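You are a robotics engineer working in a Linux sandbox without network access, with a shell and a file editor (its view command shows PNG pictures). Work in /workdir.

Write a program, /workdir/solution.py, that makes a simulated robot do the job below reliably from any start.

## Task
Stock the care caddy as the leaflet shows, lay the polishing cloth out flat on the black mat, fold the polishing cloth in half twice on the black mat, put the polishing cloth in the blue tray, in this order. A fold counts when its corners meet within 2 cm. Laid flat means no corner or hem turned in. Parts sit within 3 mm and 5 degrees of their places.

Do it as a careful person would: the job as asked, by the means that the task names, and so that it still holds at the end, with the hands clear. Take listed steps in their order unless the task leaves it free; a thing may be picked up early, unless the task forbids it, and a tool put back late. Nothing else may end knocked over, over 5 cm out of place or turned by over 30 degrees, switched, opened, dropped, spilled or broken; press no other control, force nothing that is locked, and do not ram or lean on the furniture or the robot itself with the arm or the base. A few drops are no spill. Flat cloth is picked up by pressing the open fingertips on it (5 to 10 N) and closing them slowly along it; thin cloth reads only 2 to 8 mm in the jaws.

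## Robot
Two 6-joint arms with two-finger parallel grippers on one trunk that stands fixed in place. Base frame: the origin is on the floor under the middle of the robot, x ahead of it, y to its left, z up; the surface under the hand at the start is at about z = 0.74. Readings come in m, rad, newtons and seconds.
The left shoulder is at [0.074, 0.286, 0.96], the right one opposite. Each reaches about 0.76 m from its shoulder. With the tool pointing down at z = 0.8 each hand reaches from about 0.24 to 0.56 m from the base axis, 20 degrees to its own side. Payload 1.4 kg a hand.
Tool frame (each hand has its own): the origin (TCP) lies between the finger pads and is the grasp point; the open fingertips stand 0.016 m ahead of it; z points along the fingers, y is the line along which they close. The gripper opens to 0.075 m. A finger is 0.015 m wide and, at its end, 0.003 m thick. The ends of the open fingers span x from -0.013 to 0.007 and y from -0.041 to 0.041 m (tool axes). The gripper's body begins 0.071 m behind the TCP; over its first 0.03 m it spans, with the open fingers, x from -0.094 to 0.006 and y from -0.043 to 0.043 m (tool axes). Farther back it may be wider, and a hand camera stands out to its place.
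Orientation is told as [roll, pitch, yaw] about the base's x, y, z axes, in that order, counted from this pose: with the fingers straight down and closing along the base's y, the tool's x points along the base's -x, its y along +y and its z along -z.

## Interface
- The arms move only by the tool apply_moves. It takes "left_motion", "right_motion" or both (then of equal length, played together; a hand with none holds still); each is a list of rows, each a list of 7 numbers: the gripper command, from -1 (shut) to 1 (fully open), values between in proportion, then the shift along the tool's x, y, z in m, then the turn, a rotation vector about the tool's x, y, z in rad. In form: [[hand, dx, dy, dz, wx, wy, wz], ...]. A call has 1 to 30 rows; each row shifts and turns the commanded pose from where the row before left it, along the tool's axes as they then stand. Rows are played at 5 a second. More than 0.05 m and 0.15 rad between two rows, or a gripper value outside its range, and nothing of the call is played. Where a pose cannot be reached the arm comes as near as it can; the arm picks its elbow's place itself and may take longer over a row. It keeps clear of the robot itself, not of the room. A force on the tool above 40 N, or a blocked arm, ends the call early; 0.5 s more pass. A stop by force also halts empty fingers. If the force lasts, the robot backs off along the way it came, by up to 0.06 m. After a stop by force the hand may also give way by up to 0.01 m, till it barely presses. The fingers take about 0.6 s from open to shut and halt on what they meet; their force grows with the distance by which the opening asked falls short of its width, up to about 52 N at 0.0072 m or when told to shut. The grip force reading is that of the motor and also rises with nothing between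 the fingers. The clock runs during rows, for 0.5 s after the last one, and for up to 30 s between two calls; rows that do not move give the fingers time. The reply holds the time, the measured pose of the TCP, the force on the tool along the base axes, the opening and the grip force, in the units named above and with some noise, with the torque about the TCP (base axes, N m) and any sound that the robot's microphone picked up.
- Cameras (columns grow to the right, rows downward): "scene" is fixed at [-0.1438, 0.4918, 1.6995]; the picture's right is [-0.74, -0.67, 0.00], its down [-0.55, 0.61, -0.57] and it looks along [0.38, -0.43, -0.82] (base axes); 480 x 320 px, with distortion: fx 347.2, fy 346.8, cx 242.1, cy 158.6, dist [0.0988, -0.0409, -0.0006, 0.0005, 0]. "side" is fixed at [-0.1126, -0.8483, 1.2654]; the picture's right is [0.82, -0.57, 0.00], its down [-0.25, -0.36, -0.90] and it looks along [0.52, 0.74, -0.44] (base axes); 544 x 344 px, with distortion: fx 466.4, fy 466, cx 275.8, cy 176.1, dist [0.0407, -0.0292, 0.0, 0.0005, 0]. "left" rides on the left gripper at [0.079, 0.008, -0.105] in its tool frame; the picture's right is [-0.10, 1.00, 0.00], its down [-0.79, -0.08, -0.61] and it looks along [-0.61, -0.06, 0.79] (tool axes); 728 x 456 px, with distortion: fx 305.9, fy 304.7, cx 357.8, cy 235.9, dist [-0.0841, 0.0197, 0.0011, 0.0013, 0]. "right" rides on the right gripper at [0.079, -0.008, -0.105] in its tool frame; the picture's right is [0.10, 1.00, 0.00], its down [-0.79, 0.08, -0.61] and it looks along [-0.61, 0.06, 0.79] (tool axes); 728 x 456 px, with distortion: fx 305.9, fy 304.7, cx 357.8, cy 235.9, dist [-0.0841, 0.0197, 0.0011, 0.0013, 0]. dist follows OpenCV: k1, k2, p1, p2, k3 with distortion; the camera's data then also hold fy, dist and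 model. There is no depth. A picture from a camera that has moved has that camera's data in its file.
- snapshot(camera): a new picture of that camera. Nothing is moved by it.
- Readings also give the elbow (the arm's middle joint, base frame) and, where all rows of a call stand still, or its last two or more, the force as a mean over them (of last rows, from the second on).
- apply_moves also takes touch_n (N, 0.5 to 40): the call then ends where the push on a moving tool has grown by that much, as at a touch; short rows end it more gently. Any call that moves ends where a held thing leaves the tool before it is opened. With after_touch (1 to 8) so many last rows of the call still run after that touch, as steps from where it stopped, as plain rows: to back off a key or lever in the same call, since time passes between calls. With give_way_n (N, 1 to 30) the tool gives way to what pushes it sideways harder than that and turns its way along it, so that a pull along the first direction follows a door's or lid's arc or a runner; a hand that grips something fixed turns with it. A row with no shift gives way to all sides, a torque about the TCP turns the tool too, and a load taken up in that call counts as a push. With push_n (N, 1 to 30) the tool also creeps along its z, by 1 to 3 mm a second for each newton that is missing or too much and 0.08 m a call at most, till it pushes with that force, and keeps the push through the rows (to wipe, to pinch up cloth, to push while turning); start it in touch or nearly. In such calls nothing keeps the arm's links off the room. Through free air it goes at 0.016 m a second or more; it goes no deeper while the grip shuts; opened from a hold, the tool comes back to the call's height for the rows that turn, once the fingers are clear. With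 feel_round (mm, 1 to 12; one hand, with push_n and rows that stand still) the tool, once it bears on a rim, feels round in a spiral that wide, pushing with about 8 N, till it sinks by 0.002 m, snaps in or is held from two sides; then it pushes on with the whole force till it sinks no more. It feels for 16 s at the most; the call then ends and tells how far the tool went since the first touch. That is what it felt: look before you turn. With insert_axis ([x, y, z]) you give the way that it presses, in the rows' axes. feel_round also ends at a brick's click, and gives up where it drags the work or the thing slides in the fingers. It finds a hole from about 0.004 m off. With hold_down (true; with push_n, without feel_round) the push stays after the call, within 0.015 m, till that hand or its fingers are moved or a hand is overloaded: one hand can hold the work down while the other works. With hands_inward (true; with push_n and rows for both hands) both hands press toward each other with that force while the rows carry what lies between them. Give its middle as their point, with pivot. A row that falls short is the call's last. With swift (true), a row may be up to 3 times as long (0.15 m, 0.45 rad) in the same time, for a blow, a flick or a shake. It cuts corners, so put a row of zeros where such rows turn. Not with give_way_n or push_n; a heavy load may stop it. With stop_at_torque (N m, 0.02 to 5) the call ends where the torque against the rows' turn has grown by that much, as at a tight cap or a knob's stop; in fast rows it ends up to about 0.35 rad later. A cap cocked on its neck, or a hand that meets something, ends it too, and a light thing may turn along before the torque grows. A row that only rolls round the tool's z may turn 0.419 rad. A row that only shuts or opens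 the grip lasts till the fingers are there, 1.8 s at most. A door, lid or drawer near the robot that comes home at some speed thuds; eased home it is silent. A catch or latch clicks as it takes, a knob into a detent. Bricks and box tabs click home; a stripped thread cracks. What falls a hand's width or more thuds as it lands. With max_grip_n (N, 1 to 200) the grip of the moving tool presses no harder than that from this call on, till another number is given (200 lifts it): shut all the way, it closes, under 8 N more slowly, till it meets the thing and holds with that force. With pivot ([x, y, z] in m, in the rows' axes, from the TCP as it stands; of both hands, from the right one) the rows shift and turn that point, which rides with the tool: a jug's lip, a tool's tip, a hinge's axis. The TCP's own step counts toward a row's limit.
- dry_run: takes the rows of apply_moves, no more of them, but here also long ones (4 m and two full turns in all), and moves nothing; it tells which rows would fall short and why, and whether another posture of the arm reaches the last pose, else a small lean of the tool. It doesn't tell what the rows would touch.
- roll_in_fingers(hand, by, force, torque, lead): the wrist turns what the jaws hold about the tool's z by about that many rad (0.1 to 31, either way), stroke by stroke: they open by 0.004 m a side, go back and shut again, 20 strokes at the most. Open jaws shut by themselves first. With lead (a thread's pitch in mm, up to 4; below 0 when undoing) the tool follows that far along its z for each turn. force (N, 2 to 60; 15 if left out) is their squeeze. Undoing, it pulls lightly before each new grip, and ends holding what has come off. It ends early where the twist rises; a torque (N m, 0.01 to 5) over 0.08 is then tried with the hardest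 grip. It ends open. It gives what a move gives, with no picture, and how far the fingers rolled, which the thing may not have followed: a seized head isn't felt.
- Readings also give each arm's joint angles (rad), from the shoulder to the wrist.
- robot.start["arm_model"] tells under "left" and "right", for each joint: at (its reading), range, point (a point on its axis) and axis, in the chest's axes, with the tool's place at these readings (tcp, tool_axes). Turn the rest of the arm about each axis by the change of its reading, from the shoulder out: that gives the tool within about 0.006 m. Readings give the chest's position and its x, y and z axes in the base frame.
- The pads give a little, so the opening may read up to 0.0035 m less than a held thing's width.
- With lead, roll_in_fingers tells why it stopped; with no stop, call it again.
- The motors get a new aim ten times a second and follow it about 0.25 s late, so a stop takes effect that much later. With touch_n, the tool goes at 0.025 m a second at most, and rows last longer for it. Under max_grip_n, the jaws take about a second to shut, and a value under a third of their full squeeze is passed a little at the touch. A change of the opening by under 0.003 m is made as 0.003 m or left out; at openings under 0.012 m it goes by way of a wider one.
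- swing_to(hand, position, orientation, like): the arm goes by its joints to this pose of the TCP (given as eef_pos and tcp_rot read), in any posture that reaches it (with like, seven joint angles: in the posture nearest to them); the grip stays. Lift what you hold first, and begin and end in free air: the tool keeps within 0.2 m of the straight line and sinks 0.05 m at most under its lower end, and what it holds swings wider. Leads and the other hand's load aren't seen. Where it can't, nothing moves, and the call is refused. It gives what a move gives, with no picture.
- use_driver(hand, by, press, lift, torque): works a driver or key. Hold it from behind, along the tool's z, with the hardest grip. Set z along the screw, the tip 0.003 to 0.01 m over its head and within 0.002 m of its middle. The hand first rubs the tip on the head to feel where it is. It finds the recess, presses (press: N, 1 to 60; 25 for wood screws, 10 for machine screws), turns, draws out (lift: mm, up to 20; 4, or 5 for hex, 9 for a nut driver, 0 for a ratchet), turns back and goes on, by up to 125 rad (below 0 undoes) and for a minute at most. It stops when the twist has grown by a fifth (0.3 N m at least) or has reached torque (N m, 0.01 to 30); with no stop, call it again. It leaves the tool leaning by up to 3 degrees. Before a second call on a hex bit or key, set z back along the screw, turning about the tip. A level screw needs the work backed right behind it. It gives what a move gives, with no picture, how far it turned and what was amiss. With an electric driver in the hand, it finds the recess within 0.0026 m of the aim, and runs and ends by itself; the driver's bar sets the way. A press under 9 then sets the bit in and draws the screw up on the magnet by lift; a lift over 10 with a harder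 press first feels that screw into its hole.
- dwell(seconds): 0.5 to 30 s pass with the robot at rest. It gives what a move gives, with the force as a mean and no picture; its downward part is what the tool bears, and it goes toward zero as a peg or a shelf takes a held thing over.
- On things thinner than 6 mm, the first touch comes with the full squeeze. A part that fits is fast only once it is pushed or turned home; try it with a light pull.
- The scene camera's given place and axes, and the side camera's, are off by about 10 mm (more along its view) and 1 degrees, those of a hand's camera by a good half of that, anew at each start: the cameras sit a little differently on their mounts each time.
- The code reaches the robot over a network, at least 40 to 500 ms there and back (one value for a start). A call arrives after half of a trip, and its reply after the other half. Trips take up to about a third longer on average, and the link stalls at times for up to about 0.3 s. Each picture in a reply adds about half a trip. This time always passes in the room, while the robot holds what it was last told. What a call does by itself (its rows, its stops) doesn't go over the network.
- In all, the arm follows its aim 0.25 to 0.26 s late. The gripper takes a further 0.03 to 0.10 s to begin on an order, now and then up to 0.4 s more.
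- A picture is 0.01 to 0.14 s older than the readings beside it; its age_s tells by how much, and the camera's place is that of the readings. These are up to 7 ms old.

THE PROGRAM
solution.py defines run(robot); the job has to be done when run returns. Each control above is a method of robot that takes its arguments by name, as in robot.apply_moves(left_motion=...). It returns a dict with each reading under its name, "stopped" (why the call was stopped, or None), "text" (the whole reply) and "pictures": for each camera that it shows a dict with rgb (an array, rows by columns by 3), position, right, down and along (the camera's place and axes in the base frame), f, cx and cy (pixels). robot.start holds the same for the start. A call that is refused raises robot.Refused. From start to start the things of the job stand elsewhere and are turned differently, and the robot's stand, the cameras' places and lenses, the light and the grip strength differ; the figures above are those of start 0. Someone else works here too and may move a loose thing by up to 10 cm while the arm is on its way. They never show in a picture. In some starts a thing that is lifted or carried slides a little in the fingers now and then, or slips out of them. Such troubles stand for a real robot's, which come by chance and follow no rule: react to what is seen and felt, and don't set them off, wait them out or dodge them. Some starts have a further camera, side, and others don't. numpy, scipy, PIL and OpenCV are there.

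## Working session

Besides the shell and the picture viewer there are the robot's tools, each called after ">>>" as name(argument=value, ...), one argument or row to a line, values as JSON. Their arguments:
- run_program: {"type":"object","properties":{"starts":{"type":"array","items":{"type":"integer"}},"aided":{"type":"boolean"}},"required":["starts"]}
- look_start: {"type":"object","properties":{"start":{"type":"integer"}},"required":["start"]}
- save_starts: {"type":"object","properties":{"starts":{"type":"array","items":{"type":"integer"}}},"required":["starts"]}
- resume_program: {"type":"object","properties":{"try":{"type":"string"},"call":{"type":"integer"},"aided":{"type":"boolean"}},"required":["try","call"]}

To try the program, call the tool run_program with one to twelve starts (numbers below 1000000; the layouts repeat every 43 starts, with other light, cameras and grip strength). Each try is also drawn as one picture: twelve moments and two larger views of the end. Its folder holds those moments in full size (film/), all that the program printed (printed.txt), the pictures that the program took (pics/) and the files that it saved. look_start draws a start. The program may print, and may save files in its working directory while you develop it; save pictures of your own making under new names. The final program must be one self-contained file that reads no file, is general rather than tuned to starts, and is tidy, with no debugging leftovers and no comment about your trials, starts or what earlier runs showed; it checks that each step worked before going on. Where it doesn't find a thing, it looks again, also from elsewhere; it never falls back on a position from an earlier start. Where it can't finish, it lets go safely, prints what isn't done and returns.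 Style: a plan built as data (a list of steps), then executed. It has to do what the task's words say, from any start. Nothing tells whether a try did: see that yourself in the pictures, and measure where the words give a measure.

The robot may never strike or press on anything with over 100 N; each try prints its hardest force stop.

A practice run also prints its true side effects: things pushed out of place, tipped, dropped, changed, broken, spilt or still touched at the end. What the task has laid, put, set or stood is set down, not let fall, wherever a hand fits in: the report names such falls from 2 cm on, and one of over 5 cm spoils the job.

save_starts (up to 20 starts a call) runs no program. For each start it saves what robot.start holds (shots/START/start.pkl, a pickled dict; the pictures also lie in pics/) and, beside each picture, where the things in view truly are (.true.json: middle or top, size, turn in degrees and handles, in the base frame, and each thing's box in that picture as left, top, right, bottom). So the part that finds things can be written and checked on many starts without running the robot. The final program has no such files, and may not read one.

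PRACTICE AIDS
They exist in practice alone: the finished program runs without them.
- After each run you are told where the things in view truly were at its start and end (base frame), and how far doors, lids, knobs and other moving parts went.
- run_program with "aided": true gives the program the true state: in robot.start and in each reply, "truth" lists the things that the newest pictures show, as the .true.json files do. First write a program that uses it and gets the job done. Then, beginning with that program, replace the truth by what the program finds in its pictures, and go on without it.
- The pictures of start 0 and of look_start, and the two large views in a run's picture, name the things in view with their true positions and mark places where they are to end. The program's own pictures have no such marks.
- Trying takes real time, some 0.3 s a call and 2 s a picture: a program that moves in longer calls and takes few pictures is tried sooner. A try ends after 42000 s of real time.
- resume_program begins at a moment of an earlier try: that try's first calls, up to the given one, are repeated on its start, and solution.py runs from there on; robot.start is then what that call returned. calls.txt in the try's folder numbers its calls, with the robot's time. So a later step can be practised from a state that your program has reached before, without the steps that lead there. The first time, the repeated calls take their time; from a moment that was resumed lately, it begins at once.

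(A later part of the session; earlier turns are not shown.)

```bash
cd /workdir && cat src/f_cell.py && cat src/g_cloth_sight.py
```

```text
class Cell:
    """The robot in true coordinates: moves, pictures and the lie of the table."""

    def __init__(self, robot):
        self.rig = Rig(robot)
        self.hands = self.rig.hands
        self.calibration = Calibration(self.rig)
        self.arms = self.calibration.arms
        self.room = Room()
        self.mat = self.tray = self.caddy = None

    def pose(self, side):
        return self.arms[side].now()

    def tips(self, side):
        return tips_of(self.pose(side))

    def radial(self, side, point):
        return heading(np.asarray(point[:2]) - self.hands[side].arm.base[:2])

    def balls(self, side, poses, width):
        arm = self.hands[side].arm
        return arm_balls(arm, arm.solve(poses), width)

    def bulk(self, side, q, width):
        """The arm's balls both where it truly is and where the robot takes it to be, at one posture or several."""
        model = self.arms[side]
        q = np.atleast_2d(q)
        return arm_balls(model.arm, np.stack([q, q - model.bend(model.loads(q.mean(axis=0)), model.errors)]), width)

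    def bulk_at(self, side, poses, width):
        return self.bulk(side, self.hands[side].arm.solve(np.array(poses)), width)

    def room_at(self, side, poses, width, skip=()):
        """How much room the arm has at a pose, or at each of several; -1 where it cannot get there."""
        arm = self.hands[side].arm
        q = arm.solve(poses)
        return np.where(self.arms[side].allows(q), self.room.clearance(arm_balls(arm, q, width), skip), -1.0)

    def leaning(self, side, point, axes, least=0.0, width=0.0):
        """The pose with the fingertips at this point that leans out from these axes no more than it must."""
        leans = least + np.radians(np.arange(0, 86, 5))
        poses = with_tips_at(point, rot(np.outer(leans, level(self.radial(side, point) - math.pi / 2))) @ axes)
        fitting = np.flatnonzero(self.room_at(side, poses, width) > 0.004)
        return poses[fitting[0]] if len(fitting) else None

    def above(self, side, pose, height):
        """A pose drawn back from this one by that height, leaning out if the arm's reach asks for it."""
        back = -height * unit(pose[:3, 2] - UP)
        found = self.leaning(side, tips_of(pose) + back, pose[:3, :3])
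        return self.hands[side].arm.nearest(shifted(pose, back)) if found is None else found

    def stance(self, side, point, yaw=None, least=0.0):
        yaw = self.radial(side, point) if yaw is None else yaw
        pose = self.leaning(side, np.array(point, float), tool_axes(yaw), least)
        if pose is None:
            raise Hindered(f"the {side} hand cannot reach {np.round(point, 2)}")
        return pose

    def home(self, side):
        middle = 0.0 if self.mat is None else self.mat.place[1]
        return self.stance(side, [0.27, middle + self.hands[side].sign * 0.42, 0.98])

    def move(self, goals, grips=None, **options):
        """Moves the hands to true poses, or through lists of them. Returns why it stopped early, or None."""
        readings = {side: [self.arms[side].reading_for(pose) for pose in (goal if isinstance(goal, list) else [goal])]
                    for side, goal in goals.items()}
        return self.rig.go(readings, grips, **options)

    def can(self, ways, width):
        """Whether the robot itself would let the hands through these poses; a hand with none goes home."""
        paths = {}
        for side in SIDES:
            way = ways.get(side, [self.home(side)])
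            point = tips_of(way[0])
            way = [self.stance(side, [max(point[0], 0.28), point[1], max(point[2], 0.88)])] + way
            paths[side] = [(self.arms[side].reading_for(pose), grip_for(width)) for pose in way]
        return self.rig.foresee(paths)

    def shift(self, shifts, grips=None, **options):
        return self.rig.go({side: shifted(self.hands[side].goal, by) for side, by in shifts.items()}, grips, **options)

    def bend(self, side, changes, **options):
        """Turns joints by each of these changes in turn, leaving the others where friction holds them."""
        hand = self.hands[side]
        return self.rig.go({side: list(hand.arm.forward(hand.arm.solve(hand.goal) + np.array(changes)))}, **options)

    def ground(self, point):
        return MAT_Z if np.all(np.abs(apply(inverse(level_frame(self.mat.place)), point)[:2]) < MAT_HALF) else TABLE_Z

    def set_grips(self, grips, rows=1):
        paths = {}
        for side, grip in grips.items():
            hand = self.hands[side]
            paths[side] = [(hand.goal, g) for g in np.linspace(hand.grip, grip, rows + 1)[1:]]
        return self.rig.play(paths)

    def sweep(self, side, poses):
        """The arm's postures all along its way, by its joints, through these poses."""
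        q = self.hands[side].arm.solve(np.array(poses))
        return np.vstack([np.linspace(a, b, 12) for a, b in zip(q, q[1:])])

    def way(self, side, start, goal, width):
        """The shortest of a few ways between two poses that keeps clear of the room."""
        ways = [[goal]]
        for height in (0.86, 0.92, 0.98):
            up, over = [self.leaning(side, at_height(tips_of(pose), max(height, tips_of(pose)[2])), pose[:3, :3], width=width)
                        for pose in (start, goal)]
            ways += [[pose for pose in via if pose is not None] + [goal] for via in ([up], [over], [up, over])]
        ways.append(ways[-1][:1] + [self.home(side)] + ways[-1][1:])
        rooms = []
        for way in ways:
            room = self.room.clearance(arm_balls(self.hands[side].arm, self.sweep(side, [start] + way), width))
            if room.min() > min(0.02, room[0], room[-1]) - 0.002:
                return way
            rooms.append(room.min())
        return ways[int(np.argmax(rooms))]

    def schedule(self, goals, widths):
        """Stages, each a way for one hand or both, that take the hands to their goals clear of each other."""
        orders = [[goals]] + [[{side: goals[side]} for side in order] for order in (list(goals), list(goals)[::-1])]
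        for side in SIDES:
            orders.append([{side: self.home(side)}] + [{s: goals[s]} for s in (other_side(side), side) if s in goals])
        tried = []
        for order in orders:
            now, stages, room = {side: self.pose(side) for side in SIDES}, [], []
            for stage in order:
                ways = {side: self.way(side, now[side], goal, widths[side]) for side, goal in stage.items()}
                legs = max(len(way) for way in ways.values())
                ends = {**now, **stage}
                sweeps = [self.sweep(side, ([now[side]] + ways.get(side, []) + [ends[side]] * legs)[:legs + 1]) for side in SIDES]
                room += list(between(*[self.bulk(side, q, widths[side]) for side, q in zip(SIDES, sweeps)]).min(axis=0))
                now = ends
                stages.append(ways)
            if min(room) > min(0.015, room[0], room[-1]) - 0.002:
                return stages
            tried.append((min(room), stages))
        return max(tried, key=lambda t: t[0])[1]

    def travel(self, goals, widths=None, speed=0.25, rest=0):
        """Takes the hands through free air to these poses, with their fingers at these widths."""
        grips = {side: grip_for(width) for side, width in (widths or {}).items()}
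        for _ in range(3):
            spans = {side: max(hand.width, (widths or {}).get(side, 0.0)) for side, hand in self.hands.items()}
            for stage in self.schedule(goals, spans):
                if self.move(stage, grips, speed=speed, rest=rest, by_joints=True, persist=True):
                    self.shift({side: [0, hand.sign * 0.03, 0.02] for side, hand in self.hands.items()})
                    break
            if all(np.dot(gap(self.pose(side), goal), (1, 0.2)) < 0.03 for side, goal in goals.items()):
                return
        raise Hindered("a hand could not get to where it was sent")

    def withdraw(self):
        self.travel({side: self.home(side) for side in SIDES}, dict.fromkeys(SIDES, OPEN_WIDTH))

    def is_withdrawn(self):
        return all(gap(self.pose(side), self.home(side))[0] < 0.04 for side in SIDES)

    def look(self, side):
        view = self.arms[side].adopt(View(self.rig.picture(side)))
        other = other_side(side)
        view.hide_balls(*self.balls(other, self.pose(other), self.hands[other].width))
        view.hide_ledge(TRUNK_X + 0.006, TRUNK_Z)
        return view

    def look_at(self, side, point, back, height, yaw=0.0):
        """A picture taken with the open hand this far short of a point, at this height over the table."""
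        point = at_height(point, TABLE_Z + height) - back * level(yaw)
        with contextlib.suppress(Hindered):
            self.travel({side: self.stance(side, [max(point[0], 0.25), *point[1:]], yaw)}, {side: OPEN_WIDTH}, rest=1)
        return self.look(side)

    def learn(self, views, landmarks, reaches=(12, 6, 3)):
        """Fits the arms' errors anew, with what these pictures show of the landmarks."""
        for view in views:
            for landmark in landmarks:
                seen = sight(view, landmark, landmark.place, reaches, [0.01] * 3 + [0.02] * 3)
                if seen and seen[2] > 0.5:
                    self.calibration.note(view, landmark, *seen[:2], landmark.place)
        self.calibration.refit()
        for view in views:
            self.arms[view.side].settle(view)

    def find(self, kind, side, views, hidden=False):
        """The tray or the caddy, on this hand's side of the mat; looks from other places if these pictures do not show it."""
        centre = self.mat.place[:2] + [0.0, self.hands[side].sign * 0.34]
        stances = [(0.03, 0.28, 0.0), (0.1, 0.3, 0.5), (0.1, 0.3, -0.5), (-0.08, 0.24, 0.0)]
        while True:
            score, found = max([(0.0, None)] + [locate(view, kind, centre, 0.19, 30, hidden) for view in views], key=lambda f: f[0])
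            if score > 0.3:
                self.room.things[kind.name] = (Rim if kind is Tray else Block)(*found.box())
                return found
            if not stances:
                raise Trouble(f"the {kind.name} was not found")
            views, hidden = [self.look_at(side, centre, *stances.pop(0))], False

    def find_mat(self):
        views = [self.arms[side].adopt(View(self.rig.robot.start["pictures"][side])) for side in SIDES]
        for side in SIDES + (None,):
            score, place = max((match_rectangle(view, Mat, (0.42, 0.0), 0.25) for view in views), key=lambda m: m[0])
            if score > 0.9:
                self.mat = Mat(place)
                return views
            if side is None:
                raise Trouble("the black mat was not found")
            sign = self.hands[side].sign
            views.append(self.look_at(side, [0.4, sign * 0.12], 0.08, 0.3, -sign * 0.5))

    def survey(self):
        """Finds the mat, learns both arms' errors from views of it, and finds what stands round it."""
        views = self.find_mat()
        middle = self.mat.place
        for back, out, z, lean, turn in [(0.10, 0.20, 0.95, 0, -45), (0.12, 0.13, 1.06, 15, -10),
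                                         (0.16, 0.14, 0.93, 0, 30), (-0.02, 0.20, 0.95, 0, -55)]:
            goals = {}
            for side, hand in self.hands.items():
                point = [max(middle[0] - back, 0.27), middle[1] + hand.sign * out, z - 0.016]
                yaw = self.radial(side, point) + hand.sign * math.radians(turn)
                goals[side] = self.stance(side, point, yaw, math.radians(lean))
            self.travel(goals, rest=1)
            views += [self.look(side) for side in SIDES]
        for view in views:
            score, place = match_rectangle(view, Mat, middle, 0.06)
            seen = score > 0.9 and sight(view, self.mat, place, (25, 14, 8, 4, 3), [0.02] * 3 + [0.05] * 3)
            if seen and seen[2] > 0.5:
                self.calibration.note(view, self.mat, *seen[:2], place)
        self.learn(views, [])
        self.calibration.sightings.clear()
        self.learn(views, [self.mat])
        score, foot = match_leaflet(views, self.mat)
        if score < 0.4:
            score, foot = match_leaflet(views + [self.look_at("right", middle, 0.08, 0.3, 0.0)], self.mat)
        if score >= 0.4:
            sheet = frame(rot(foot[2] * UP) @ rot([0, 0.32, 0]), at_height(foot, TABLE_Z))
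            self.room.things["leaflet"] = Block(sheet @ frame(np.eye(3), [0.045, 0, 0.14]), (0.05, LEAFLET_WIDTH / 2 + 0.02, 0.15))
        for side, hand in self.hands.items():
            beside = frame(np.eye(3), [0.5, self.mat.place[1] + hand.sign * 0.79, 0.72])
            self.room.things[side + " bench"] = Block(beside, (0.4, 0.2, 0.1))
        self.tray = self.find(Tray, "left", views)
        self.caddy = self.find(Caddy, "right", views)


class Tip:
    """A pointed place on the cloth's outline, the way into the cloth from it, and the chance that it is a corner."""

    def __init__(self, point, inward, index, chance=1.0):
        self.point, self.inward, self.index, self.chance = point, inward, index, chance


class Footprint:
    """The cloth as seen from above, put together from pictures."""

    def __init__(self, views, centre, half, z, things=(), step=0.001, walls=()):
        self.grid, self.step = level_grid([*centre[:2], 0], (half, half), step, z), step
        lowest = np.full(self.grid.shape[:2], np.inf, np.float32)
        for view in views:
            pixels = view.project(self.grid)
            hidden = np.any([view.hidden] + [view.covered_by(thing.corners(), 4) for thing in things], axis=0)
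            seen = sample((~hidden).astype(np.float32), pixels) > 0.99
            lowest = np.where(seen, np.minimum(lowest, sample(view.cached(clothiness), pixels)), lowest)
        for wall in walls:
            lowest[wall.distance(self.grid) < 0] = 0
        self.known = np.isfinite(lowest)
        mask = cv2.morphologyEx((self.known & (lowest > 1)).astype(np.uint8), cv2.MORPH_OPEN, None)
        count, labels, stats, _ = cv2.connectedComponentsWithStats(mask)
        self.area, self.middle, self.outline, self.free = 0.0, np.array(centre), np.zeros((0, 3)), np.zeros(0, bool)
        if count > 1:
            self.mask = ndimage.binary_fill_holes(labels == 1 + np.argmax(stats[1:, cv2.CC_STAT_AREA]))
            self.area = self.mask.sum() * step ** 2
            self.middle = self.grid[self.mask].mean(axis=0)
            self.trace()

    def trace(self):
        """The outline, anticlockwise at even steps, and which of its points are truly the cloth's edge."""
        contour = max(cv2.findContours(self.mask.astype(np.uint8), cv2.RETR_EXTERNAL, cv2.CHAIN_APPROX_NONE)[0], key=len)[:, 0]
        free = ndimage.binary_erosion(self.known, iterations=3)[contour[:, 1], contour[:, 0]]
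        points = ndimage.gaussian_filter1d(self.grid[contour[:, 1], contour[:, 0]], 1.0, axis=0, mode="wrap")
        if np.cross(points - self.middle, np.roll(points, -1, axis=0) - self.middle)[:, 2].sum() < 0:
            points, free = points[::-1], free[::-1]
        run = np.r_[0, np.cumsum(np.linalg.norm(np.diff(points, axis=0, append=points[:1]), axis=1))]
        at = np.arange(0, run[-1], self.step)
        self.outline = np.column_stack([np.interp(at, run, np.r_[column, column[0]]) for column in points.T])
        self.free = np.interp(at, run, np.r_[free, free[0]]) > 0.99

    def at(self, index):
        return self.outline[index % len(self.outline)]

    def straight_run(self, index, way, tolerance=0.004):
        """For how many steps the outline runs straight on from a point."""
        best = 0
        for length in range(20, min(320, len(self.outline) // 2), 5):
            piece = self.at(index + way * np.arange(3, length))
            if np.ptp(piece @ np.cross(UP, unit(piece[-1] - piece[0]))) > tolerance + 0.02 * length * self.step:
                break
            best = length
        return best

    def tips(self, span=22, widest=2.3):
        if len(self.outline) < 6 * span:
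            return []
        back, ahead = (np.roll(self.outline, k, axis=0) - self.outline for k in (span, -span))
        angles = np.arctan2(np.cross(ahead, back)[:, 2], np.sum(ahead * back, axis=1)) % (2 * math.pi)
        sharpest = angles == ndimage.minimum_filter1d(angles, 2 * span + 1, mode="wrap")
        clear = ndimage.minimum_filter1d(self.free, span + 1, mode="wrap")
        found = []
        for i in np.flatnonzero(sharpest & clear & (angles < widest)):
            inward = unit(unit(back[i]) + unit(ahead[i]))
            index = i - 8 + np.argmin(self.at(i + np.arange(-8, 9)) @ inward)
            around = self.mask[np.linalg.norm(self.grid - self.at(index), axis=2) < 0.05].mean()
            odds = math.exp(3.8 - 15.5 * around - 2.6 * max(angles[i] - 1.7, 0) + 34 * self.area)
            found.append(Tip(self.at(index), inward, index, odds / (1 + odds)))
        return found

    def hem_chance(self, first, second):
        """The chance that two tips are the ends of one hem."""
        length, count = apart(first.point, second.point), len(self.outline)
        run = abs(wrap(first.index - second.index, count)) * self.step
        beside = (self.outline - first.point) @ np.cross(UP, unit(second.point - first.point))
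        odds = 4 * first.chance * second.chance * math.exp(
            -18 * min(beside.max(), -beside.min()) - 40 * max(run - 0.3, 0) - 10 * max(0.26 - length, 0) - 89 * max(length - 0.285, 0))
        return odds / (1 + odds)

    def corner(self, near, inward):
        """Where the two hems that run toward a place would meet, or None if they are not both in view."""
        offsets, meeting = self.outline[self.free] - near, np.array(near)
        hems = [rot(turn * UP) @ inward for turn in (math.pi / 4, -math.pi / 4)]
        for along, across in (hems, hems[::-1]):
            on_hem = (np.abs(offsets @ along - 0.065) < 0.03) & (np.abs(offsets @ across) < 0.03)
            if on_hem.sum() < 12:
                return None
            meeting += np.median(offsets[on_hem] @ across) * across
        return meeting

    def bluntness(self, near, inward, depth=0.01):
        """How much seems cut off the square corner near a place."""
        offsets = self.grid[self.mask] - near
        within = offsets[np.linalg.norm(offsets, axis=1) < 0.06] @ inward
        return np.sum(within < within.min() + depth) * self.step ** 2 / (2 * depth) - depth / 2 if len(within) else 0.06

    def outermost(self, near, outward, within=0.045):
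        """The point of the cloth's edge near a place that lies farthest in a direction, or None if it is not in view."""
        close = np.flatnonzero(np.linalg.norm((self.outline - near)[:, :2], axis=1) < within)
        index = close[np.argmax(self.outline[close] @ outward)] if len(close) else None
        return self.outline[index] if index is not None and self.free[index] and apart(self.outline[index], near) < within - 0.003 else None


class Quad:
    """The four straight sides that best fit a footprint; its corners go anticlockwise from the near right one."""

    def __init__(self, footprint):
        outline = footprint.outline
        box = cv2.boxPoints(cv2.minAreaRect((outline[:, :2] * 1000).astype(np.float32))) / 1000
        box = np.column_stack([box, outline[:4, 2]])
        box = box[np.argsort(heading(box - box.mean(axis=0)))]
        lines, self.dent = [], 0.0
        for start, end, last in zip(box, np.roll(box, -1, axis=0), np.roll(box, 1, axis=0)):
            along, across = [(outline - start) @ way / (way @ way) for way in (end - start, last - start)]
            on_side = (np.abs(along - 0.5) < 0.36) & (across < 0.5)
            slope, offset = np.polyfit(along[on_side], across[on_side], 1) if on_side.sum() > 10 else (0, 0)
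            lines.append(np.cross(*[at_height(start + s * (end - start) + (offset + slope * s) * (last - start), 1) for s in (0, 1)]))
            self.dent = max(self.dent, np.max((across - offset - slope * along)[on_side], initial=0) * apart(start, last))
        meetings = np.cross(lines, np.roll(lines, 1, axis=0))
        self.corners = np.array([at_height(point / point[2], box[0, 2]) for point in meetings])
        self.middle = self.corners.mean(axis=0)
        edges = np.roll(self.corners, -1, axis=0) - self.corners
        self.sides = np.linalg.norm(edges, axis=1)
        self.inwards = np.array([unit(unit(after) - unit(before)) for after, before in zip(edges, np.roll(edges, 1, axis=0))])
        self.missing = np.array([np.min((outline - corner) @ inward) for corner, inward in zip(self.corners, self.inwards)])
        self.blunt = np.array([footprint.bluntness(corner, inward) for corner, inward in zip(self.corners, self.inwards)])
        self.yaw = heading(edges[0] - edges[2] + np.cross(edges[1] - edges[3], UP))
        self.size = np.array([self.sides[::2].mean(), self.sides[1::2].mean()])
        self.box = np.array([apart(*box[:2]), apart(*box[1:3])])
        self.fill = footprint.area / self.box.prod()


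def clothiness(rgb):
    """Over 1 where the picture shows the yellow cloth."""
    yellow = yellowness(rgb)
    logs = log_colours(rgb)
    tint = np.median(np.append(yellow[(np.abs(yellow) < 0.25) & (np.abs(greenness(rgb)) < 0.1)], 0.0))
    glare = np.clip((np.exp(logs[..., :2].min(axis=2)) - 215) / 30, 0, 1)
    needed = 0.30 - 0.24 * glare
    return (np.minimum((yellow - tint) / needed, 3) * (logs[..., 0] > logs[..., 1] - 0.1)).astype(np.float32)
```

```bash
cd /workdir && cat src/a_base.py src/e_room.py && cat dev/fake.py && ls shots | wc -l
```

```text
import contextlib
import dataclasses
import itertools
import math
import re
from functools import partial
from typing import Callable

import cv2
import numpy as np
from scipy import ndimage, signal
from scipy.spatial.transform import Rotation

SIDES = ("left", "right")
TABLE_Z = 0.740
MAT_Z = 0.744
OPEN_WIDTH = 0.075
FINGERTIPS = np.array([0.002, 0.0, 0.016])
FINGERS_DOWN = np.diag([-1.0, 1.0, -1.0])
UP = np.array([0.0, 0.0, 1.0])


def other_side(side):
    return SIDES[1 - SIDES.index(side)]


def rot(vector):
    vector = np.array(vector, float)
    return Rotation.from_rotvec(vector.reshape(-1, 3)).as_matrix().reshape(vector.shape + (3,))


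def rotvec(matrix):
    return Rotation.from_matrix(matrix).as_rotvec()


def unit(v):
    v = np.asarray(v, float)
    return v / max(np.linalg.norm(v), 1e-12)


def wrap(angle, period=2 * math.pi):
    return (angle + period / 2) % period - period / 2


def heading(vector):
    vector = np.asarray(vector, float)
    return np.arctan2(vector[..., 1], vector[..., 0])


def level(angle):
    return np.stack([np.cos(angle), np.sin(angle), np.zeros_like(angle)], -1)


def at_height(point, z):
    return np.array([point[0], point[1], z], float)


def apart(a, b):
    """Level distance between two points."""
    return math.hypot(a[0] - b[0], a[1] - b[1])


def frame(axes, origin):
    pose = np.zeros(np.broadcast_shapes(np.shape(axes)[:-2], np.shape(origin)[:-1]) + (4, 4))
    pose[..., :3, :3], pose[..., :3, 3], pose[..., 3, 3] = axes, origin, 1.0
    return pose


def standing(point):
    return frame(np.eye(3), point)


def inverse(pose):
    return frame(pose[:3, :3].T, -pose[:3, :3].T @ pose[:3, 3])


def apply(pose, points):
    """Points given in a pose's own axes, in the axes that the pose (or each of several) is given in."""
    points = np.asarray(points, float)
    origin = pose[..., :3, 3] if points.ndim == 1 or pose.ndim == 2 else pose[..., None, :3, 3]
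    return points @ np.swapaxes(pose[..., :3, :3], -1, -2) + origin


def nudge(six):
    return frame(rot(six[3:]), six[:3])


def shifted(pose, by):
    return frame(pose[..., :3, :3], pose[..., :3, 3] + by)


def raised(pose, by):
    return shifted(pose, by * UP)


def tool_axes(yaw, lean=0.0):
    """Fingers down, turned by yaw, their tips leaning ahead by lean."""
    return rot(np.multiply.outer(yaw, UP)) @ rot(np.multiply.outer(lean, [0, -1, 0])) @ FINGERS_DOWN


def tips_of(pose):
    return apply(pose, FINGERTIPS)


def with_tips_at(point, axes):
    return frame(axes, point - axes @ FINGERTIPS)


def blend(a, b, share):
    turn = rot(np.multiply.outer(share, rotvec(a[:3, :3].T @ b[:3, :3])))
    return frame(a[:3, :3] @ turn, a[:3, 3] + np.multiply.outer(share, b[:3, 3] - a[:3, 3]))


class Kinematics:
    """One arm's joints (yaw, three pitches, yaw, roll), from the robot's own description of it."""

    JOINTS = [0, 1, 3, 4, 5, 6]

    def __init__(self, start, side):
        model = start["arm_model"][side]
        chest = np.array(start["chest position"], float)
        self.range = np.array(model["range"])[self.JOINTS]
        self.range[2, 0] = 0.5
        self.points = np.array(model["point"])[self.JOINTS] + chest
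        self.axes = np.array([unit(a) for a in np.array(model["axis"])[self.JOINTS]])
        self.tool = frame(Rotation.from_matrix(np.array(model["tool_axes"]).T).as_matrix(), model["tcp"] + chest)
        self.first = self.tool
        self.tool, self.points, self.axes = self.chain(-np.array(model["at"])[self.JOINTS])
        self.base = self.points[0]
        self.wrist = apply(inverse(self.tool), [self.points[3, 0], self.base[1], self.points[4, 2]])

    def chain(self, q):
        """Tool pose, and each joint's point and axis, at joint angles q."""
        turns = rot(self.axes * np.asarray(q)[..., None])
        turn, shift, points, axes = np.broadcast_to(np.eye(3), turns[..., 0, :, :].shape), 0.0, [], []
        for i in range(6):
            points.append(turn @ self.points[i] + shift)
            axes.append(turn @ self.axes[i])
            turn = turn @ turns[..., i, :, :]
            shift = points[i] - turn @ self.points[i]
        return frame(turn, shift) @ self.tool, np.stack(points, -2), np.stack(axes, -2)

    def forward(self, q):
        return self.chain(q)[0]

    def solve(self, pose, least_elbow=-math.inf):
        """Joint angles that give this pose (or each of several), whatever their ranges."""
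        shoulder, elbow, pitch, turn = (self.points[1:5] - self.base)[:, [0, 2]]
        wrist = apply(pose, self.wrist) - self.base
        yaw, sign = heading(wrist), self.axes[4, 0]
        rest = rot(np.multiply.outer(-yaw, UP)) @ pose[..., :3, :3] @ self.tool[:3, :3].T
        tilt = np.arctan2(sign * rest[..., 0, 1], sign * rest[..., 2, 1])
        roll = np.arctan2(sign * rest[..., 1, 0], -sign * rest[..., 1, 2])
        upper, fore, link = elbow[1] - shoulder[1], np.linalg.norm(pitch - elbow), turn[1] - pitch[1]
        out = np.hypot(wrist[..., 0], wrist[..., 1]) - shoulder[0] - link * np.sin(tilt)
        up = wrist[..., 2] - shoulder[1] - link * np.cos(tilt)
        fold = np.arccos(np.clip((out ** 2 + up ** 2 - upper ** 2 - fore ** 2) / (2 * upper * fore), -1, 1))
        fold = np.maximum(fold, least_elbow + math.atan2(*(pitch - elbow)))
        first = np.arctan2(out, up) - np.arctan2(fore * np.sin(fold), upper + fore * np.cos(fold))
        second = fold - math.atan2(*(pitch - elbow))
        return np.stack([yaw * self.axes[0, 2], first, second, wrap(tilt - first - second),
                         np.arccos(np.clip(rest[..., 1, 1], -1, 1)), roll], -1)

    def allows(self, q, margin=0.0):
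        return np.all((q > self.range[:, 0] + margin) & (q < self.range[:, 1] - margin), axis=-1)

    def nearest(self, pose):
        """The pose itself, or the one at which the joints come to their ends."""
        low, high = self.range.T + [[0.012], [-0.012]]
        return pose if self.allows(self.solve(pose), 0.012) else self.forward(np.clip(self.solve(pose, low[2]), low, high))


# Balls (x, y, z, radius; tool axes) that cover a finger from its inner face outward, and the rest of the hand.
FINGER_BALLS = np.array([[x, y, z, radius] for xs, y, z, radius in [
    ((0.004, -0.002), 0.0, 0.013, 0.003), ((0.003, -0.005, -0.012), 0.001, 0.0, 0.004),
    ((0.002, -0.010, -0.022), 0.003, -0.013, 0.005), ((-0.001, -0.017, -0.033), 0.008, -0.03, 0.008),
    ((-0.004, -0.026, -0.046), 0.012, -0.052, 0.012)] for x in xs])
HAND_BALLS = np.array([[x, y, -0.083, 0.021] for x in (-0.012, -0.044, -0.076) for y in (-0.03, 0.0, 0.03)] + [
    [-0.044, 0.0, -0.11, 0.042], [-0.044, 0.0, -0.166, 0.045], [-0.044, 0.0, -0.216, 0.05],
    [0.03, 0.0, -0.135, 0.022], [0.085, 0.0, -0.115, 0.026]])
FINGER_BALL_COUNT = 2 * len(FINGER_BALLS)
ARMS_MARGIN = 0.025
TRUNK_X, TRUNK_Z = 0.163, 0.86


def arm_balls(arm, q, width):
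    """Middles and radii of balls that cover a hand and its forearm, at one set of joint angles or several."""
    fingers = [FINGER_BALLS * [1, sign, 1, 1] + [0, sign * width / 2, 0, 0] for sign in (-1, 1)]
    balls = np.vstack(fingers + [HAND_BALLS])
    tool, points, _ = arm.chain(q)
    elbow, wrist = points[..., 2:3, :], points[..., 3:4, :]
    forearm = elbow + np.linspace(0, 1, 5)[:, None] * (wrist - elbow)
    return np.concatenate([apply(tool, balls[:, :3]), forearm], -2), np.r_[balls[:, 3], 0.06, 0.042, 0.042, 0.042, 0.04]


def between(first, second):
    """The least room between the balls of two arms, for each of their postures."""
    distances = np.linalg.norm(first[0][..., :, None, :] - second[0][..., None, :, :], axis=-1)
    return np.min(distances - first[1][:, None] - second[1], axis=(-2, -1)) - ARMS_MARGIN


def beyond(offsets):
    """Distance from a solid, given how far a point lies outside each of its faces."""
    return np.linalg.norm(np.maximum(offsets, 0), axis=-1) + np.minimum(offsets.max(axis=-1), 0)


class Block:
    def __init__(self, pose, half):
        self.pose, self.half = pose, np.array(half, float)

    def distance(self, points):
        return beyond(np.abs(apply(inverse(self.pose), points)) - self.half)

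    def corners(self):
        return apply(self.pose, self.half * [[x, y, z] for x in (-1, 1) for y in (-1, 1) for z in (-1, 1)])


class Rim(Block):
    """The four walls of a tray."""

    def distance(self, points):
        inner = np.abs(apply(inverse(self.pose), points))[..., :2] - self.half[:2] + 0.008
        return np.maximum(super().distance(points), -inner.max(axis=-1))


class Post:
    """A cylinder that stands on this pose."""

    def __init__(self, pose, radius, height):
        self.pose, self.radius, self.height = pose, radius, height

    def distance(self, points):
        x, y, z = np.moveaxis(apply(inverse(self.pose), points), -1, 0)
        return beyond(np.stack([np.hypot(x, y) - self.radius, np.abs(z - self.height / 2) - self.height / 2], -1))

    def corners(self):
        return apply(self.pose, np.vstack([z * UP + self.radius * circle(10) for z in (0.0, self.height)]))


class Room:
    """What the arms must keep clear of; slack is how far they may come into the margin round the robot's own body."""

    BODY = {"robot": Block(standing([TRUNK_X - 0.2, 0.0, TRUNK_Z - 0.2]), (0.208, 0.43, 0.208)),
            "left shoulder": Post(standing([0.06, 0.3, 0.72]), 0.06, 0.3), "right shoulder": Post(standing([0.06, -0.3, 0.72]), 0.06, 0.3)}

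    def __init__(self):
        self.things, self.slack = dict(self.BODY), 0.0

    def distance(self, points, skip=()):
        return np.min([thing.distance(points) + self.slack * (name in self.BODY)
                       for name, thing in self.things.items() if name not in skip], axis=0)

    def clearance(self, balls, skip=()):
        middles, radii = balls
        height = middles[..., 2] - MAT_Z
        height[..., :FINGER_BALL_COUNT] += 0.025
        return np.min(np.minimum(height, self.distance(middles, skip)) - radii, axis=-1)
"""kinematic stand-in for the robot, to catch slips in the code before a real run"""
import sys,pickle,json,glob,os,numpy as np,importlib.util
s=int(sys.argv[1]); os.makedirs(f'/tmp/fake/start{s}',exist_ok=True); os.chdir(f'/tmp/fake/start{s}')
sp=importlib.util.spec_from_file_location('solution','/workdir/solution.py'); S=importlib.util.module_from_spec(sp); sys.modules['solution']=S; sp.loader.exec_module(S)
st=pickle.load(open(f'/workdir/shots/{s}/start.pkl','rb')); th={}
for f in glob.glob(f'/workdir/shots/{s}/pics/*.true.json'):
    for t in json.load(open(f))['things']: th[t['name']]=t
st['truth']=list(th.values())
class R:
    Refused=RuntimeError; start=st
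    def __init__(s):
        s.K={k:S.Kinematics(st,k) for k in S.SIDES}; s.p={k:s.K[k].first for k in S.SIDES}; s.q={k:s.K[k].solve(s.p[k]) for k in S.SIDES}; s.r=dict(st); s.t=0
        for k in S.SIDES: s.K[k].range[2,0]=0.38
    def apply_moves(s,**kw):
        for k in S.SIDES:
            for row in kw.get(k+'_motion',[]):
                assert np.linalg.norm(row[1:4])<=0.05 and np.linalg.norm(row[4:])<=0.15 and abs(row[0])<=1,row
                s.p[k]=s.p[k]@S.nudge(np.array(row[1:])); q=s.K[k].solve(s.p[k])
                if not s.K[k].allows(q): print('unreachable row',k,s.p[k][:3,3].round(3),q.round(2),S._STATE['calls'])
                else: s.q[k]=q
                s.r[k+'_gripper_width']=max(0.003,(row[0]+1)/2*0.075)
            s.r[k+'_eef_pos']=s.p[k][:3,3]; s.r[k+'_tcp_rot']=S.Rotation.from_matrix(s.p[k][:3,:3]@S.FINGERS_DOWN).as_euler('xyz'); s.r[k+'_joint angles']=np.insert(s.q[k],2,0)
        s.t+=0.6+0.2*max(len(v) for k,v in kw.items() if 'motion' in k); s.r['t']=round(s.t,1); s.r.pop('arm_model',None)
        return dict(s.r)
    def snapshot(s,camera):
        pic=dict(st['pictures'].get(camera,st['pictures']['scene']))
        if camera in S.SIDES:
            v=S.View(pic); v.pose=s.p[camera]@S.inverse(s.K[camera].first)@v.told
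            pic.update(position=v.pose[:3,3],right=v.pose[:3,0],down=v.pose[:3,1],along=v.pose[:3,2])
            if not hasattr(s,'rays'): s.rays=v.local_rays(np.stack(np.meshgrid(np.arange(v.width),np.arange(v.height)),-1))
            r=s.rays@v.pose[:3,:3].T; P=v.pose[:3,3]+r*((0.744-v.pose[2,3])/np.minimum(r[...,2:],-1e-6))
            im=np.zeros((v.height,v.width,3),np.uint8); im[:]=(110,150,120); m=np.array(th['black mat']['top'])
            im[(abs(P-m)[...,:2]<S.MAT_HALF).all(-1)]=(110,110,115)
            if S._STATE.get('fake') is not None:
                k=np.array(S._STATE['fake']); im[np.all([np.cross(b-a,P[...,:2]-a)>0 for a,b in zip(k,np.roll(k,-1,0))],axis=0)]=(240,200,90)
            elif S._STATE.get('tag')!='survey':
                im[(abs(P-m)[...,:2]<[0.11,0.14]).all(-1)]=(240,200,90); im[(abs(P-th['polishing cloth']['centre'])[...,:2]<0.06).all(-1)]=(240,200,90)
            pic['rgb']=im
            if str(S._STATE.get('tag')).startswith('over'): S._STATE['truth']['polishing cloth']['own_corners']=(m+np.array([[1,1,0],[1,-1,0],[-1,-1,0],[-1,1,0]])*[0.11,0.14,0]).round(3).tolist()
        return dict(pictures={camera:pic},stopped=None)
    def dry_run(s,**kw): return dict(text='all rows can be reached')
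S.run(R()); print(open('log.txt').read()[-int(sys.argv[2]) if len(sys.argv)>2 else -1200:])
60
```

```bash
cd /workdir && cat src/b_motion.py && sed -n 1,80p src/d_landmarks.py && cat dev/resume.txt | tail -12 && ls dev
```

```text
class Trouble(Exception):
    """A step that cannot be finished."""


class Hindered(Trouble):
    """A move that the arms could not make."""


class Hand:
    """What one hand was last told, and what it last read."""

    FRICTION = np.array([0.0035, 0.010, 0.011, 0.007, 0.005, 0.006])

    def __init__(self, start, side):
        self.side = side
        self.sign = 1.0 if side == "left" else -1.0
        self.arm = Kinematics(start, side)
        self.read(start)
        self.goal = self.arm.first.copy()
        self.aim = self.arm.first.copy()
        self.lead = np.zeros(6)
        self.grip = 1.0

    def read(self, reply):
        name = self.side
        self.q = np.array(reply[name + "_joint angles"], float)[Kinematics.JOINTS]
        axes = Rotation.from_euler("xyz", reply[name + "_tcp_rot"]).as_matrix() @ FINGERS_DOWN
        self.pose = frame(axes, reply[name + "_eef_pos"])
        self.width = reply[name + "_gripper_width"]
        self.force = np.array(reply.get(name + "_mean force", reply[name + "_ft_force"]), float)

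    def allow_for(self, error):
        """Takes it that the hand stands this far off its goal, so that the next move makes up for it."""
        self.goal, self.aim = shifted(self.goal, error), shifted(self.aim, error)

    def commands(self, path):
        """For each (pose, grip): the pose to command, led by as much as the joints trail, and that lead."""
        q, lead, result = self.arm.solve(self.goal), self.lead, []
        for pose, _ in path:
            new = self.arm.solve(pose)
            lead = np.clip(lead + 12 * (new - q), -self.FRICTION, self.FRICTION)
            q = new
            result.append((self.arm.forward(q + lead) @ inverse(self.arm.forward(q)) @ pose, lead))
        return result


def grip_for(width):
    return float(np.clip(2 * width / OPEN_WIDTH - 1, -1, 1))


def gap(a, b):
    """Distance and angle between two poses."""
    return np.linalg.norm(a[:3, 3] - b[:3, 3]), np.linalg.norm(rotvec(a[:3, :3].T @ b[:3, :3]))


class Rig:
    """Turns poses in the robot's readings into rows, and keeps track of the commanded poses."""

    def __init__(self, robot):
        self.robot = robot
        self.hands = {side: Hand(robot.start, side) for side in SIDES}
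        self.reply = robot.start
        self.rows_played = self.legs_left = 0

    def take(self, reply):
        self.reply = reply
        for hand in self.hands.values():
            hand.read(reply)
        return reply

    def play(self, paths, **options):
        """Plays lists of (pose, grip), one row each. Returns why it stopped early, or None."""
        count = max(len(path) for path in paths.values())
        for first in range(0, count, 30):
            motions, parts = {}, {}
            for side, path in paths.items():
                hand = self.hands[side]
                part = [(hand.arm.nearest(pose), grip) for pose, grip in (path + path[-1:] * count)[first:min(first + 30, count)]]
                parts[side] = [(*row, *command) for row, command in zip(part, hand.commands(part))]
                rows, last = [], hand.aim
                for _, grip, aim, _ in parts[side]:
                    step = inverse(last) @ aim
                    six = np.r_[step[:3, 3], rotvec(step[:3, :3])]
                    six /= max(1.0, np.linalg.norm(six[:3]) / 0.049, np.linalg.norm(six[3:]) / 0.148)
                    rows.append([float(v) for v in (grip, *six)])
                    last = last @ nudge(six)
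                parts[side][-1] = (*parts[side][-1][:2], last, parts[side][-1][3])
                motions[side + "_motion"] = rows
            reply = self.take(self.robot.apply_moves(**motions, **options))
            why = reply["stopped"] or " ".join(reply[key] for key in reply if "out of reach" in key)
            row = re.search(r"row (\d+)", why)
            played = int(row[1]) - 1 if row else min(29, count - first - 1)
            astray = [self.follow(self.hands[side], part[min(played, len(part) - 1)], options) for side, part in parts.items()]
            if why or any(astray):
                self.rows_played = first + played
                return why or "a hand fell short of its path"
        return None

    def follow(self, hand, row, options):
        """Works out where a call that ended in this row left the commanded pose; true if the hand is far off it."""
        hand.goal, hand.grip, hand.aim, hand.lead = row
        distance, angle = gap(hand.goal, hand.pose)
        astray = angle > 0.1 or (distance > 0.03 and "push_n" not in options)
        if astray or self.reply["stopped"] or any(key.startswith(hand.side) and "out of reach" in key for key in self.reply):
            hand.goal, hand.aim, hand.lead = hand.pose.copy(), hand.pose.copy(), np.zeros(6)
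        elif "push_n" in options:
            along = hand.goal[:3, 2]
            off = along * (along @ (hand.pose[:3, 3] - hand.goal[:3, 3]))
            hand.goal, hand.aim = shifted(hand.goal, off), shifted(hand.aim, off + 0.002 * along)
        return astray

    def route(self, goals, grips=None, speed=0.2, by_joints=False):
        """Rows that take the hands together through their lists of poses, and the leg that each row is on."""
        paths, legs = {side: [] for side in goals}, []
        last = {side: self.hands[side].goal for side in goals}
        for leg in range(max(len(goal) for goal in goals.values())):
            ends = {side: goal[min(leg, len(goal) - 1)] for side, goal in goals.items()}
            curves = {side: self.curve(self.hands[side], last[side], end, by_joints) for side, end in ends.items()}
            rows = 1
            for curve in curves.values():
                poses = [curve(s) for s in np.linspace(0, 1, 7)]
                distance, angle = 6 * np.max([gap(a, b) for a, b in zip(poses, poses[1:])], axis=0)
                rows = max(rows, math.ceil(distance / min(0.035, speed / 5) - 1e-6), math.ceil(angle / 0.11))
            for side, curve in curves.items():
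                grip = (grips or {}).get(side, self.hands[side].grip)
                paths[side] += [(curve((i + 1) / rows), grip) for i in range(rows)]
            legs += [leg] * rows
            last = ends
        return paths, legs

    @staticmethod
    def curve(hand, a, b, by_joints):
        """The way from pose a to b: straight where the arm can do that, else by its joints."""
        qa, qb = hand.arm.solve(a), hand.arm.solve(b)
        if by_joints or not hand.arm.allows(hand.arm.solve(blend(a, b, 0.5))):
            return lambda s: hand.arm.forward(qa + s * (qb - qa))
        return lambda s: blend(a, b, s)

    def go(self, goals, grips=None, speed=0.2, rest=0, by_joints=False, persist=False, **options):
        """Moves through the poses; with persist, on to the end even if something slips from a hand."""
        goals = {side: goal if isinstance(goal, list) else [goal] for side, goal in goals.items()}
        paths, legs = self.route(goals, grips, speed, by_joints)
        stopped = self.play({side: path + path[-1:] * rest for side, path in paths.items()}, **options)
        leg = legs[min(self.rows_played, len(legs) - 1)]
        self.legs_left = legs[-1] - leg if stopped else 0
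        if persist and stopped and "left the tool" in stopped:
            return self.go({side: goal[min(leg, len(goal) - 1):] for side, goal in goals.items()},
                           grips, speed, rest, by_joints, persist, **options)
        if not stopped and not options:
            for side in goals:
                hand = self.hands[side]
                if hand.pose[2, 3] > MAT_Z + 0.1:
                    turn = rot(0.2 * rotvec(hand.pose[:3, :3] @ hand.goal[:3, :3].T))
                    hand.aim = frame(turn @ hand.aim[:3, :3], hand.aim[:3, 3] + 0.3 * (hand.pose[:3, 3] - hand.goal[:3, 3]))
        return stopped

    def trim(self, sides, within=0.0015, tries=3):
        """Works the hands onto their goals against the joints' friction."""
        for _ in range(tries):
            paths = {}
            for side in sides:
                hand = self.hands[side]
                error = hand.pose[:3, 3] - hand.goal[:3, 3]
                if np.linalg.norm(error) > within and hand.force[2] < 5:
                    paths[side] = [(hand.goal, hand.grip)]
                    hand.allow_for(error)
            if not paths or self.play(paths):
                return

    def foresee(self, paths):
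        """Whether the robot finds every (pose, grip) of these lists in reach, once it has got to the first."""
        motions, count = {}, max(len(path) for path in paths.values())
        for side, path in paths.items():
            path = (path + path[-1:] * count)[:count]
            steps = [inverse(a) @ b for a, (b, _) in zip([self.hands[side].aim] + [pose for pose, _ in path], path)]
            motions[side + "_motion"] = [[float(v) for v in (grip, *step[:3, 3], *rotvec(step[:3, :3]))]
                                         for step, (_, grip) in zip(steps, path)]
        try:
            text = self.robot.dry_run(**motions)["text"]
        except self.robot.Refused:
            return False
        return all(rows.strip() == "1" for rows in re.findall(r"fall short: row ([\d, ]+)", text))

    def picture(self, camera):
        return self.robot.snapshot(camera=camera)["pictures"][camera]


MAT_HALF = np.array([0.185, 0.19])
CADDY_HALF = np.array([0.068, 0.088])
CADDY_Z = 0.766
LEAFLET_WIDTH = 0.42
# The leaflet's plan: each part's hole as (x, y, radius) from the caddy's middle, x away from the robot.
HOLES = {"floor oil bottle": (0.028, 0.045, 0.0197), "beeswax jar": (0.026, -0.034, 0.0277),
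         "felt buffer": (-0.036, 0.054, 0.0227), "light stain pot": (-0.040, -0.008, 0.0157),
         "dark stain pot": (-0.040, -0.060, 0.0157)}
HOLE_DEPTH = 0.014


def circle(count):
    angles = np.linspace(0, 2 * math.pi, count, endpoint=False)
    return np.column_stack([np.cos(angles), np.sin(angles), np.zeros(count)])


def rectangle(half, z, count):
    """Points round a level rectangle, with tangents and outward directions."""
    corners = np.column_stack([np.array([[1, 1], [-1, 1], [-1, -1], [1, -1]]) * half, np.full(4, z)])
    sides = list(zip(corners, np.roll(corners, -1, axis=0)))
    tangents = np.repeat([unit(b - a) for a, b in sides], count, axis=0)
    return np.vstack([along_line(a, b, count) for a, b in sides]), tangents, np.cross(tangents, UP)


def level_frame(place):
    return frame(rot([0, 0, place[2]]), [place[0], place[1], 0])


def level_grid(place, half, step, z):
    """A grid on a level plane round a place (x, y, turn); rows run along its x."""
    x, y = np.meshgrid(*[np.arange(-round(h / step), round(h / step) + 1) * step for h in half], indexing="ij")
    return apply(level_frame(place), np.stack([x, y, np.full_like(x, z)], -1))


def yellowness(rgb):
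    logs = log_colours(rgb)
    return 0.5 * (logs[..., 0] + logs[..., 1]) - logs[..., 2]


def coolness(rgb):
    logs = log_colours(rgb, 1.0)
    return 0.5 * (logs[..., 1] + logs[..., 2]) - logs[..., 0]


def warmth(rgb):
    logs = log_colours(rgb)
    return logs[..., 0] - logs[..., 2]


def red_root(rgb):
    return np.sqrt(cv2.GaussianBlur(rgb[..., 0].astype(np.float32), (0, 0), 0.7))


class Landmark:
    """A flat box on the table, at a place (x, y, turn); its surround is the higher in some measure of colour."""

    def __init__(self, place):
        self.place = np.array(place, float)

    def outline(self, eye):
        points, tangents, outward = rectangle(self.half, self.z, 45)
        points[np.sum((eye - points) * outward, axis=1) > 0, 2] = TABLE_Z
        return points, tangents, outward

    def rise(self, view, pixels, normals, reach):
        values = profiles(view.cached(type(self).surround), pixels, normals, reach)
        return np.gradient(ndimage.gaussian_filter1d(values, 1.5 if reach > 4 else 0.6, axis=1), axis=1)

    def box(self):
        return frame(rot(self.place[2] * UP), at_height(self.place, (self.z + TABLE_Z) / 2)), (*self.half, (self.z - TABLE_Z) / 2)


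class Mat(Landmark):
    name, half, z, surround, contrast = "black mat", MAT_HALF, MAT_Z, greenness, 0.12

    def edges(self, view, points, pixels, normals, reach):
        tinted = np.abs(profiles(view.cached(yellowness), pixels, normals, reach)) > 0.45
        return self.rise(view, pixels, normals, reach) * ~ndimage.maximum_filter1d(tinted, 7, axis=1) / (0.01 if reach > 4 else 0.014)
117 104_start31 171 look('F');iron(h);look('F');s3(h,-1,lays=(P2,));look('G')
118 cloth
119 118_start4 258 look('F');p1(h);look('G')
120 118_start4 258 look('F');p1(h,W=70,W2=30);look('G')
121 118_start4 258 look('F');p1(h,W=55,W2=16);look('G')
122 118_start4 258 look('F');p1(h,W=70,W2=30);look('G')
123 118_start4 258 look('F');p1(h,-1,W=74,W2=30,inset=8,roll=63,depth=15);look('G')
124 118_start4 258 look('F');p1(h,W=70,W2=30,aside=-16);look('G')
125 118_start4 258 look('F');p1(h,W=70,W2=30,aside=-5,high=0.6,lead=35);look('G')
126 118_start4 258 look('F');p1(h,W=70,W2=30,twist=35,lead=25);look('G')
127 118_start4 258 look('F');p2(h);look('G')
128 118_start4 258 look('F');p2(h,W=48,edge=4,aside=8,high=0.8,zs=10);look('G')
balls.npy
cal.pkl
cs.sh
fake.py
hooks.py
lg.sh
lib.py
ls.sh
mk.sh
ov.py
probe_data.pkl
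reach.py
resume.txt
seq.py
sheet.py
st.py
summ.py
summ2.py
sv.py
t.py
t_blunt.py
t_cal.py
t_cal2.py
t_data.py
t_drift.py
t_dry.py
t_f.py
t_fix.py
t_free.py
t_holes.py
t_mount.py
t_over.py
t_part.py
t_plan.py
t_probe.py
t_probe2.py
t_probe3.py
t_probe4.py
t_roll.py
t_seat.py
t_shape.py
t_sim.py
t_sur.py
t_tips.py
t_tumble.py
t_turn.py
t_two.py
t_two2.py
t_two3.py
t_two4.py
t_two5.py
t_v.py
tips.pkl
vv.py
x_c.py
x_calib.py
x_cloth1.py
x_cloth2.py
x_cloth3.py
x_cloth4.py
x_cloth5.py
x_common.py
x_dev.py
x_dry.py
x_e.py
x_f.py
x_fold1.py
x_fold2.py
x_fold3.py
x_fric.py
x_g.py
x_h.py
x_iron.py
x_lib.py
x_p.py
x_probe.py
x_run.py
x_s.py
x_sim.py
x_smoke.py
x_stock.py
x_t.py
x_two.py
x_v.py
xs.py
zz.py
```

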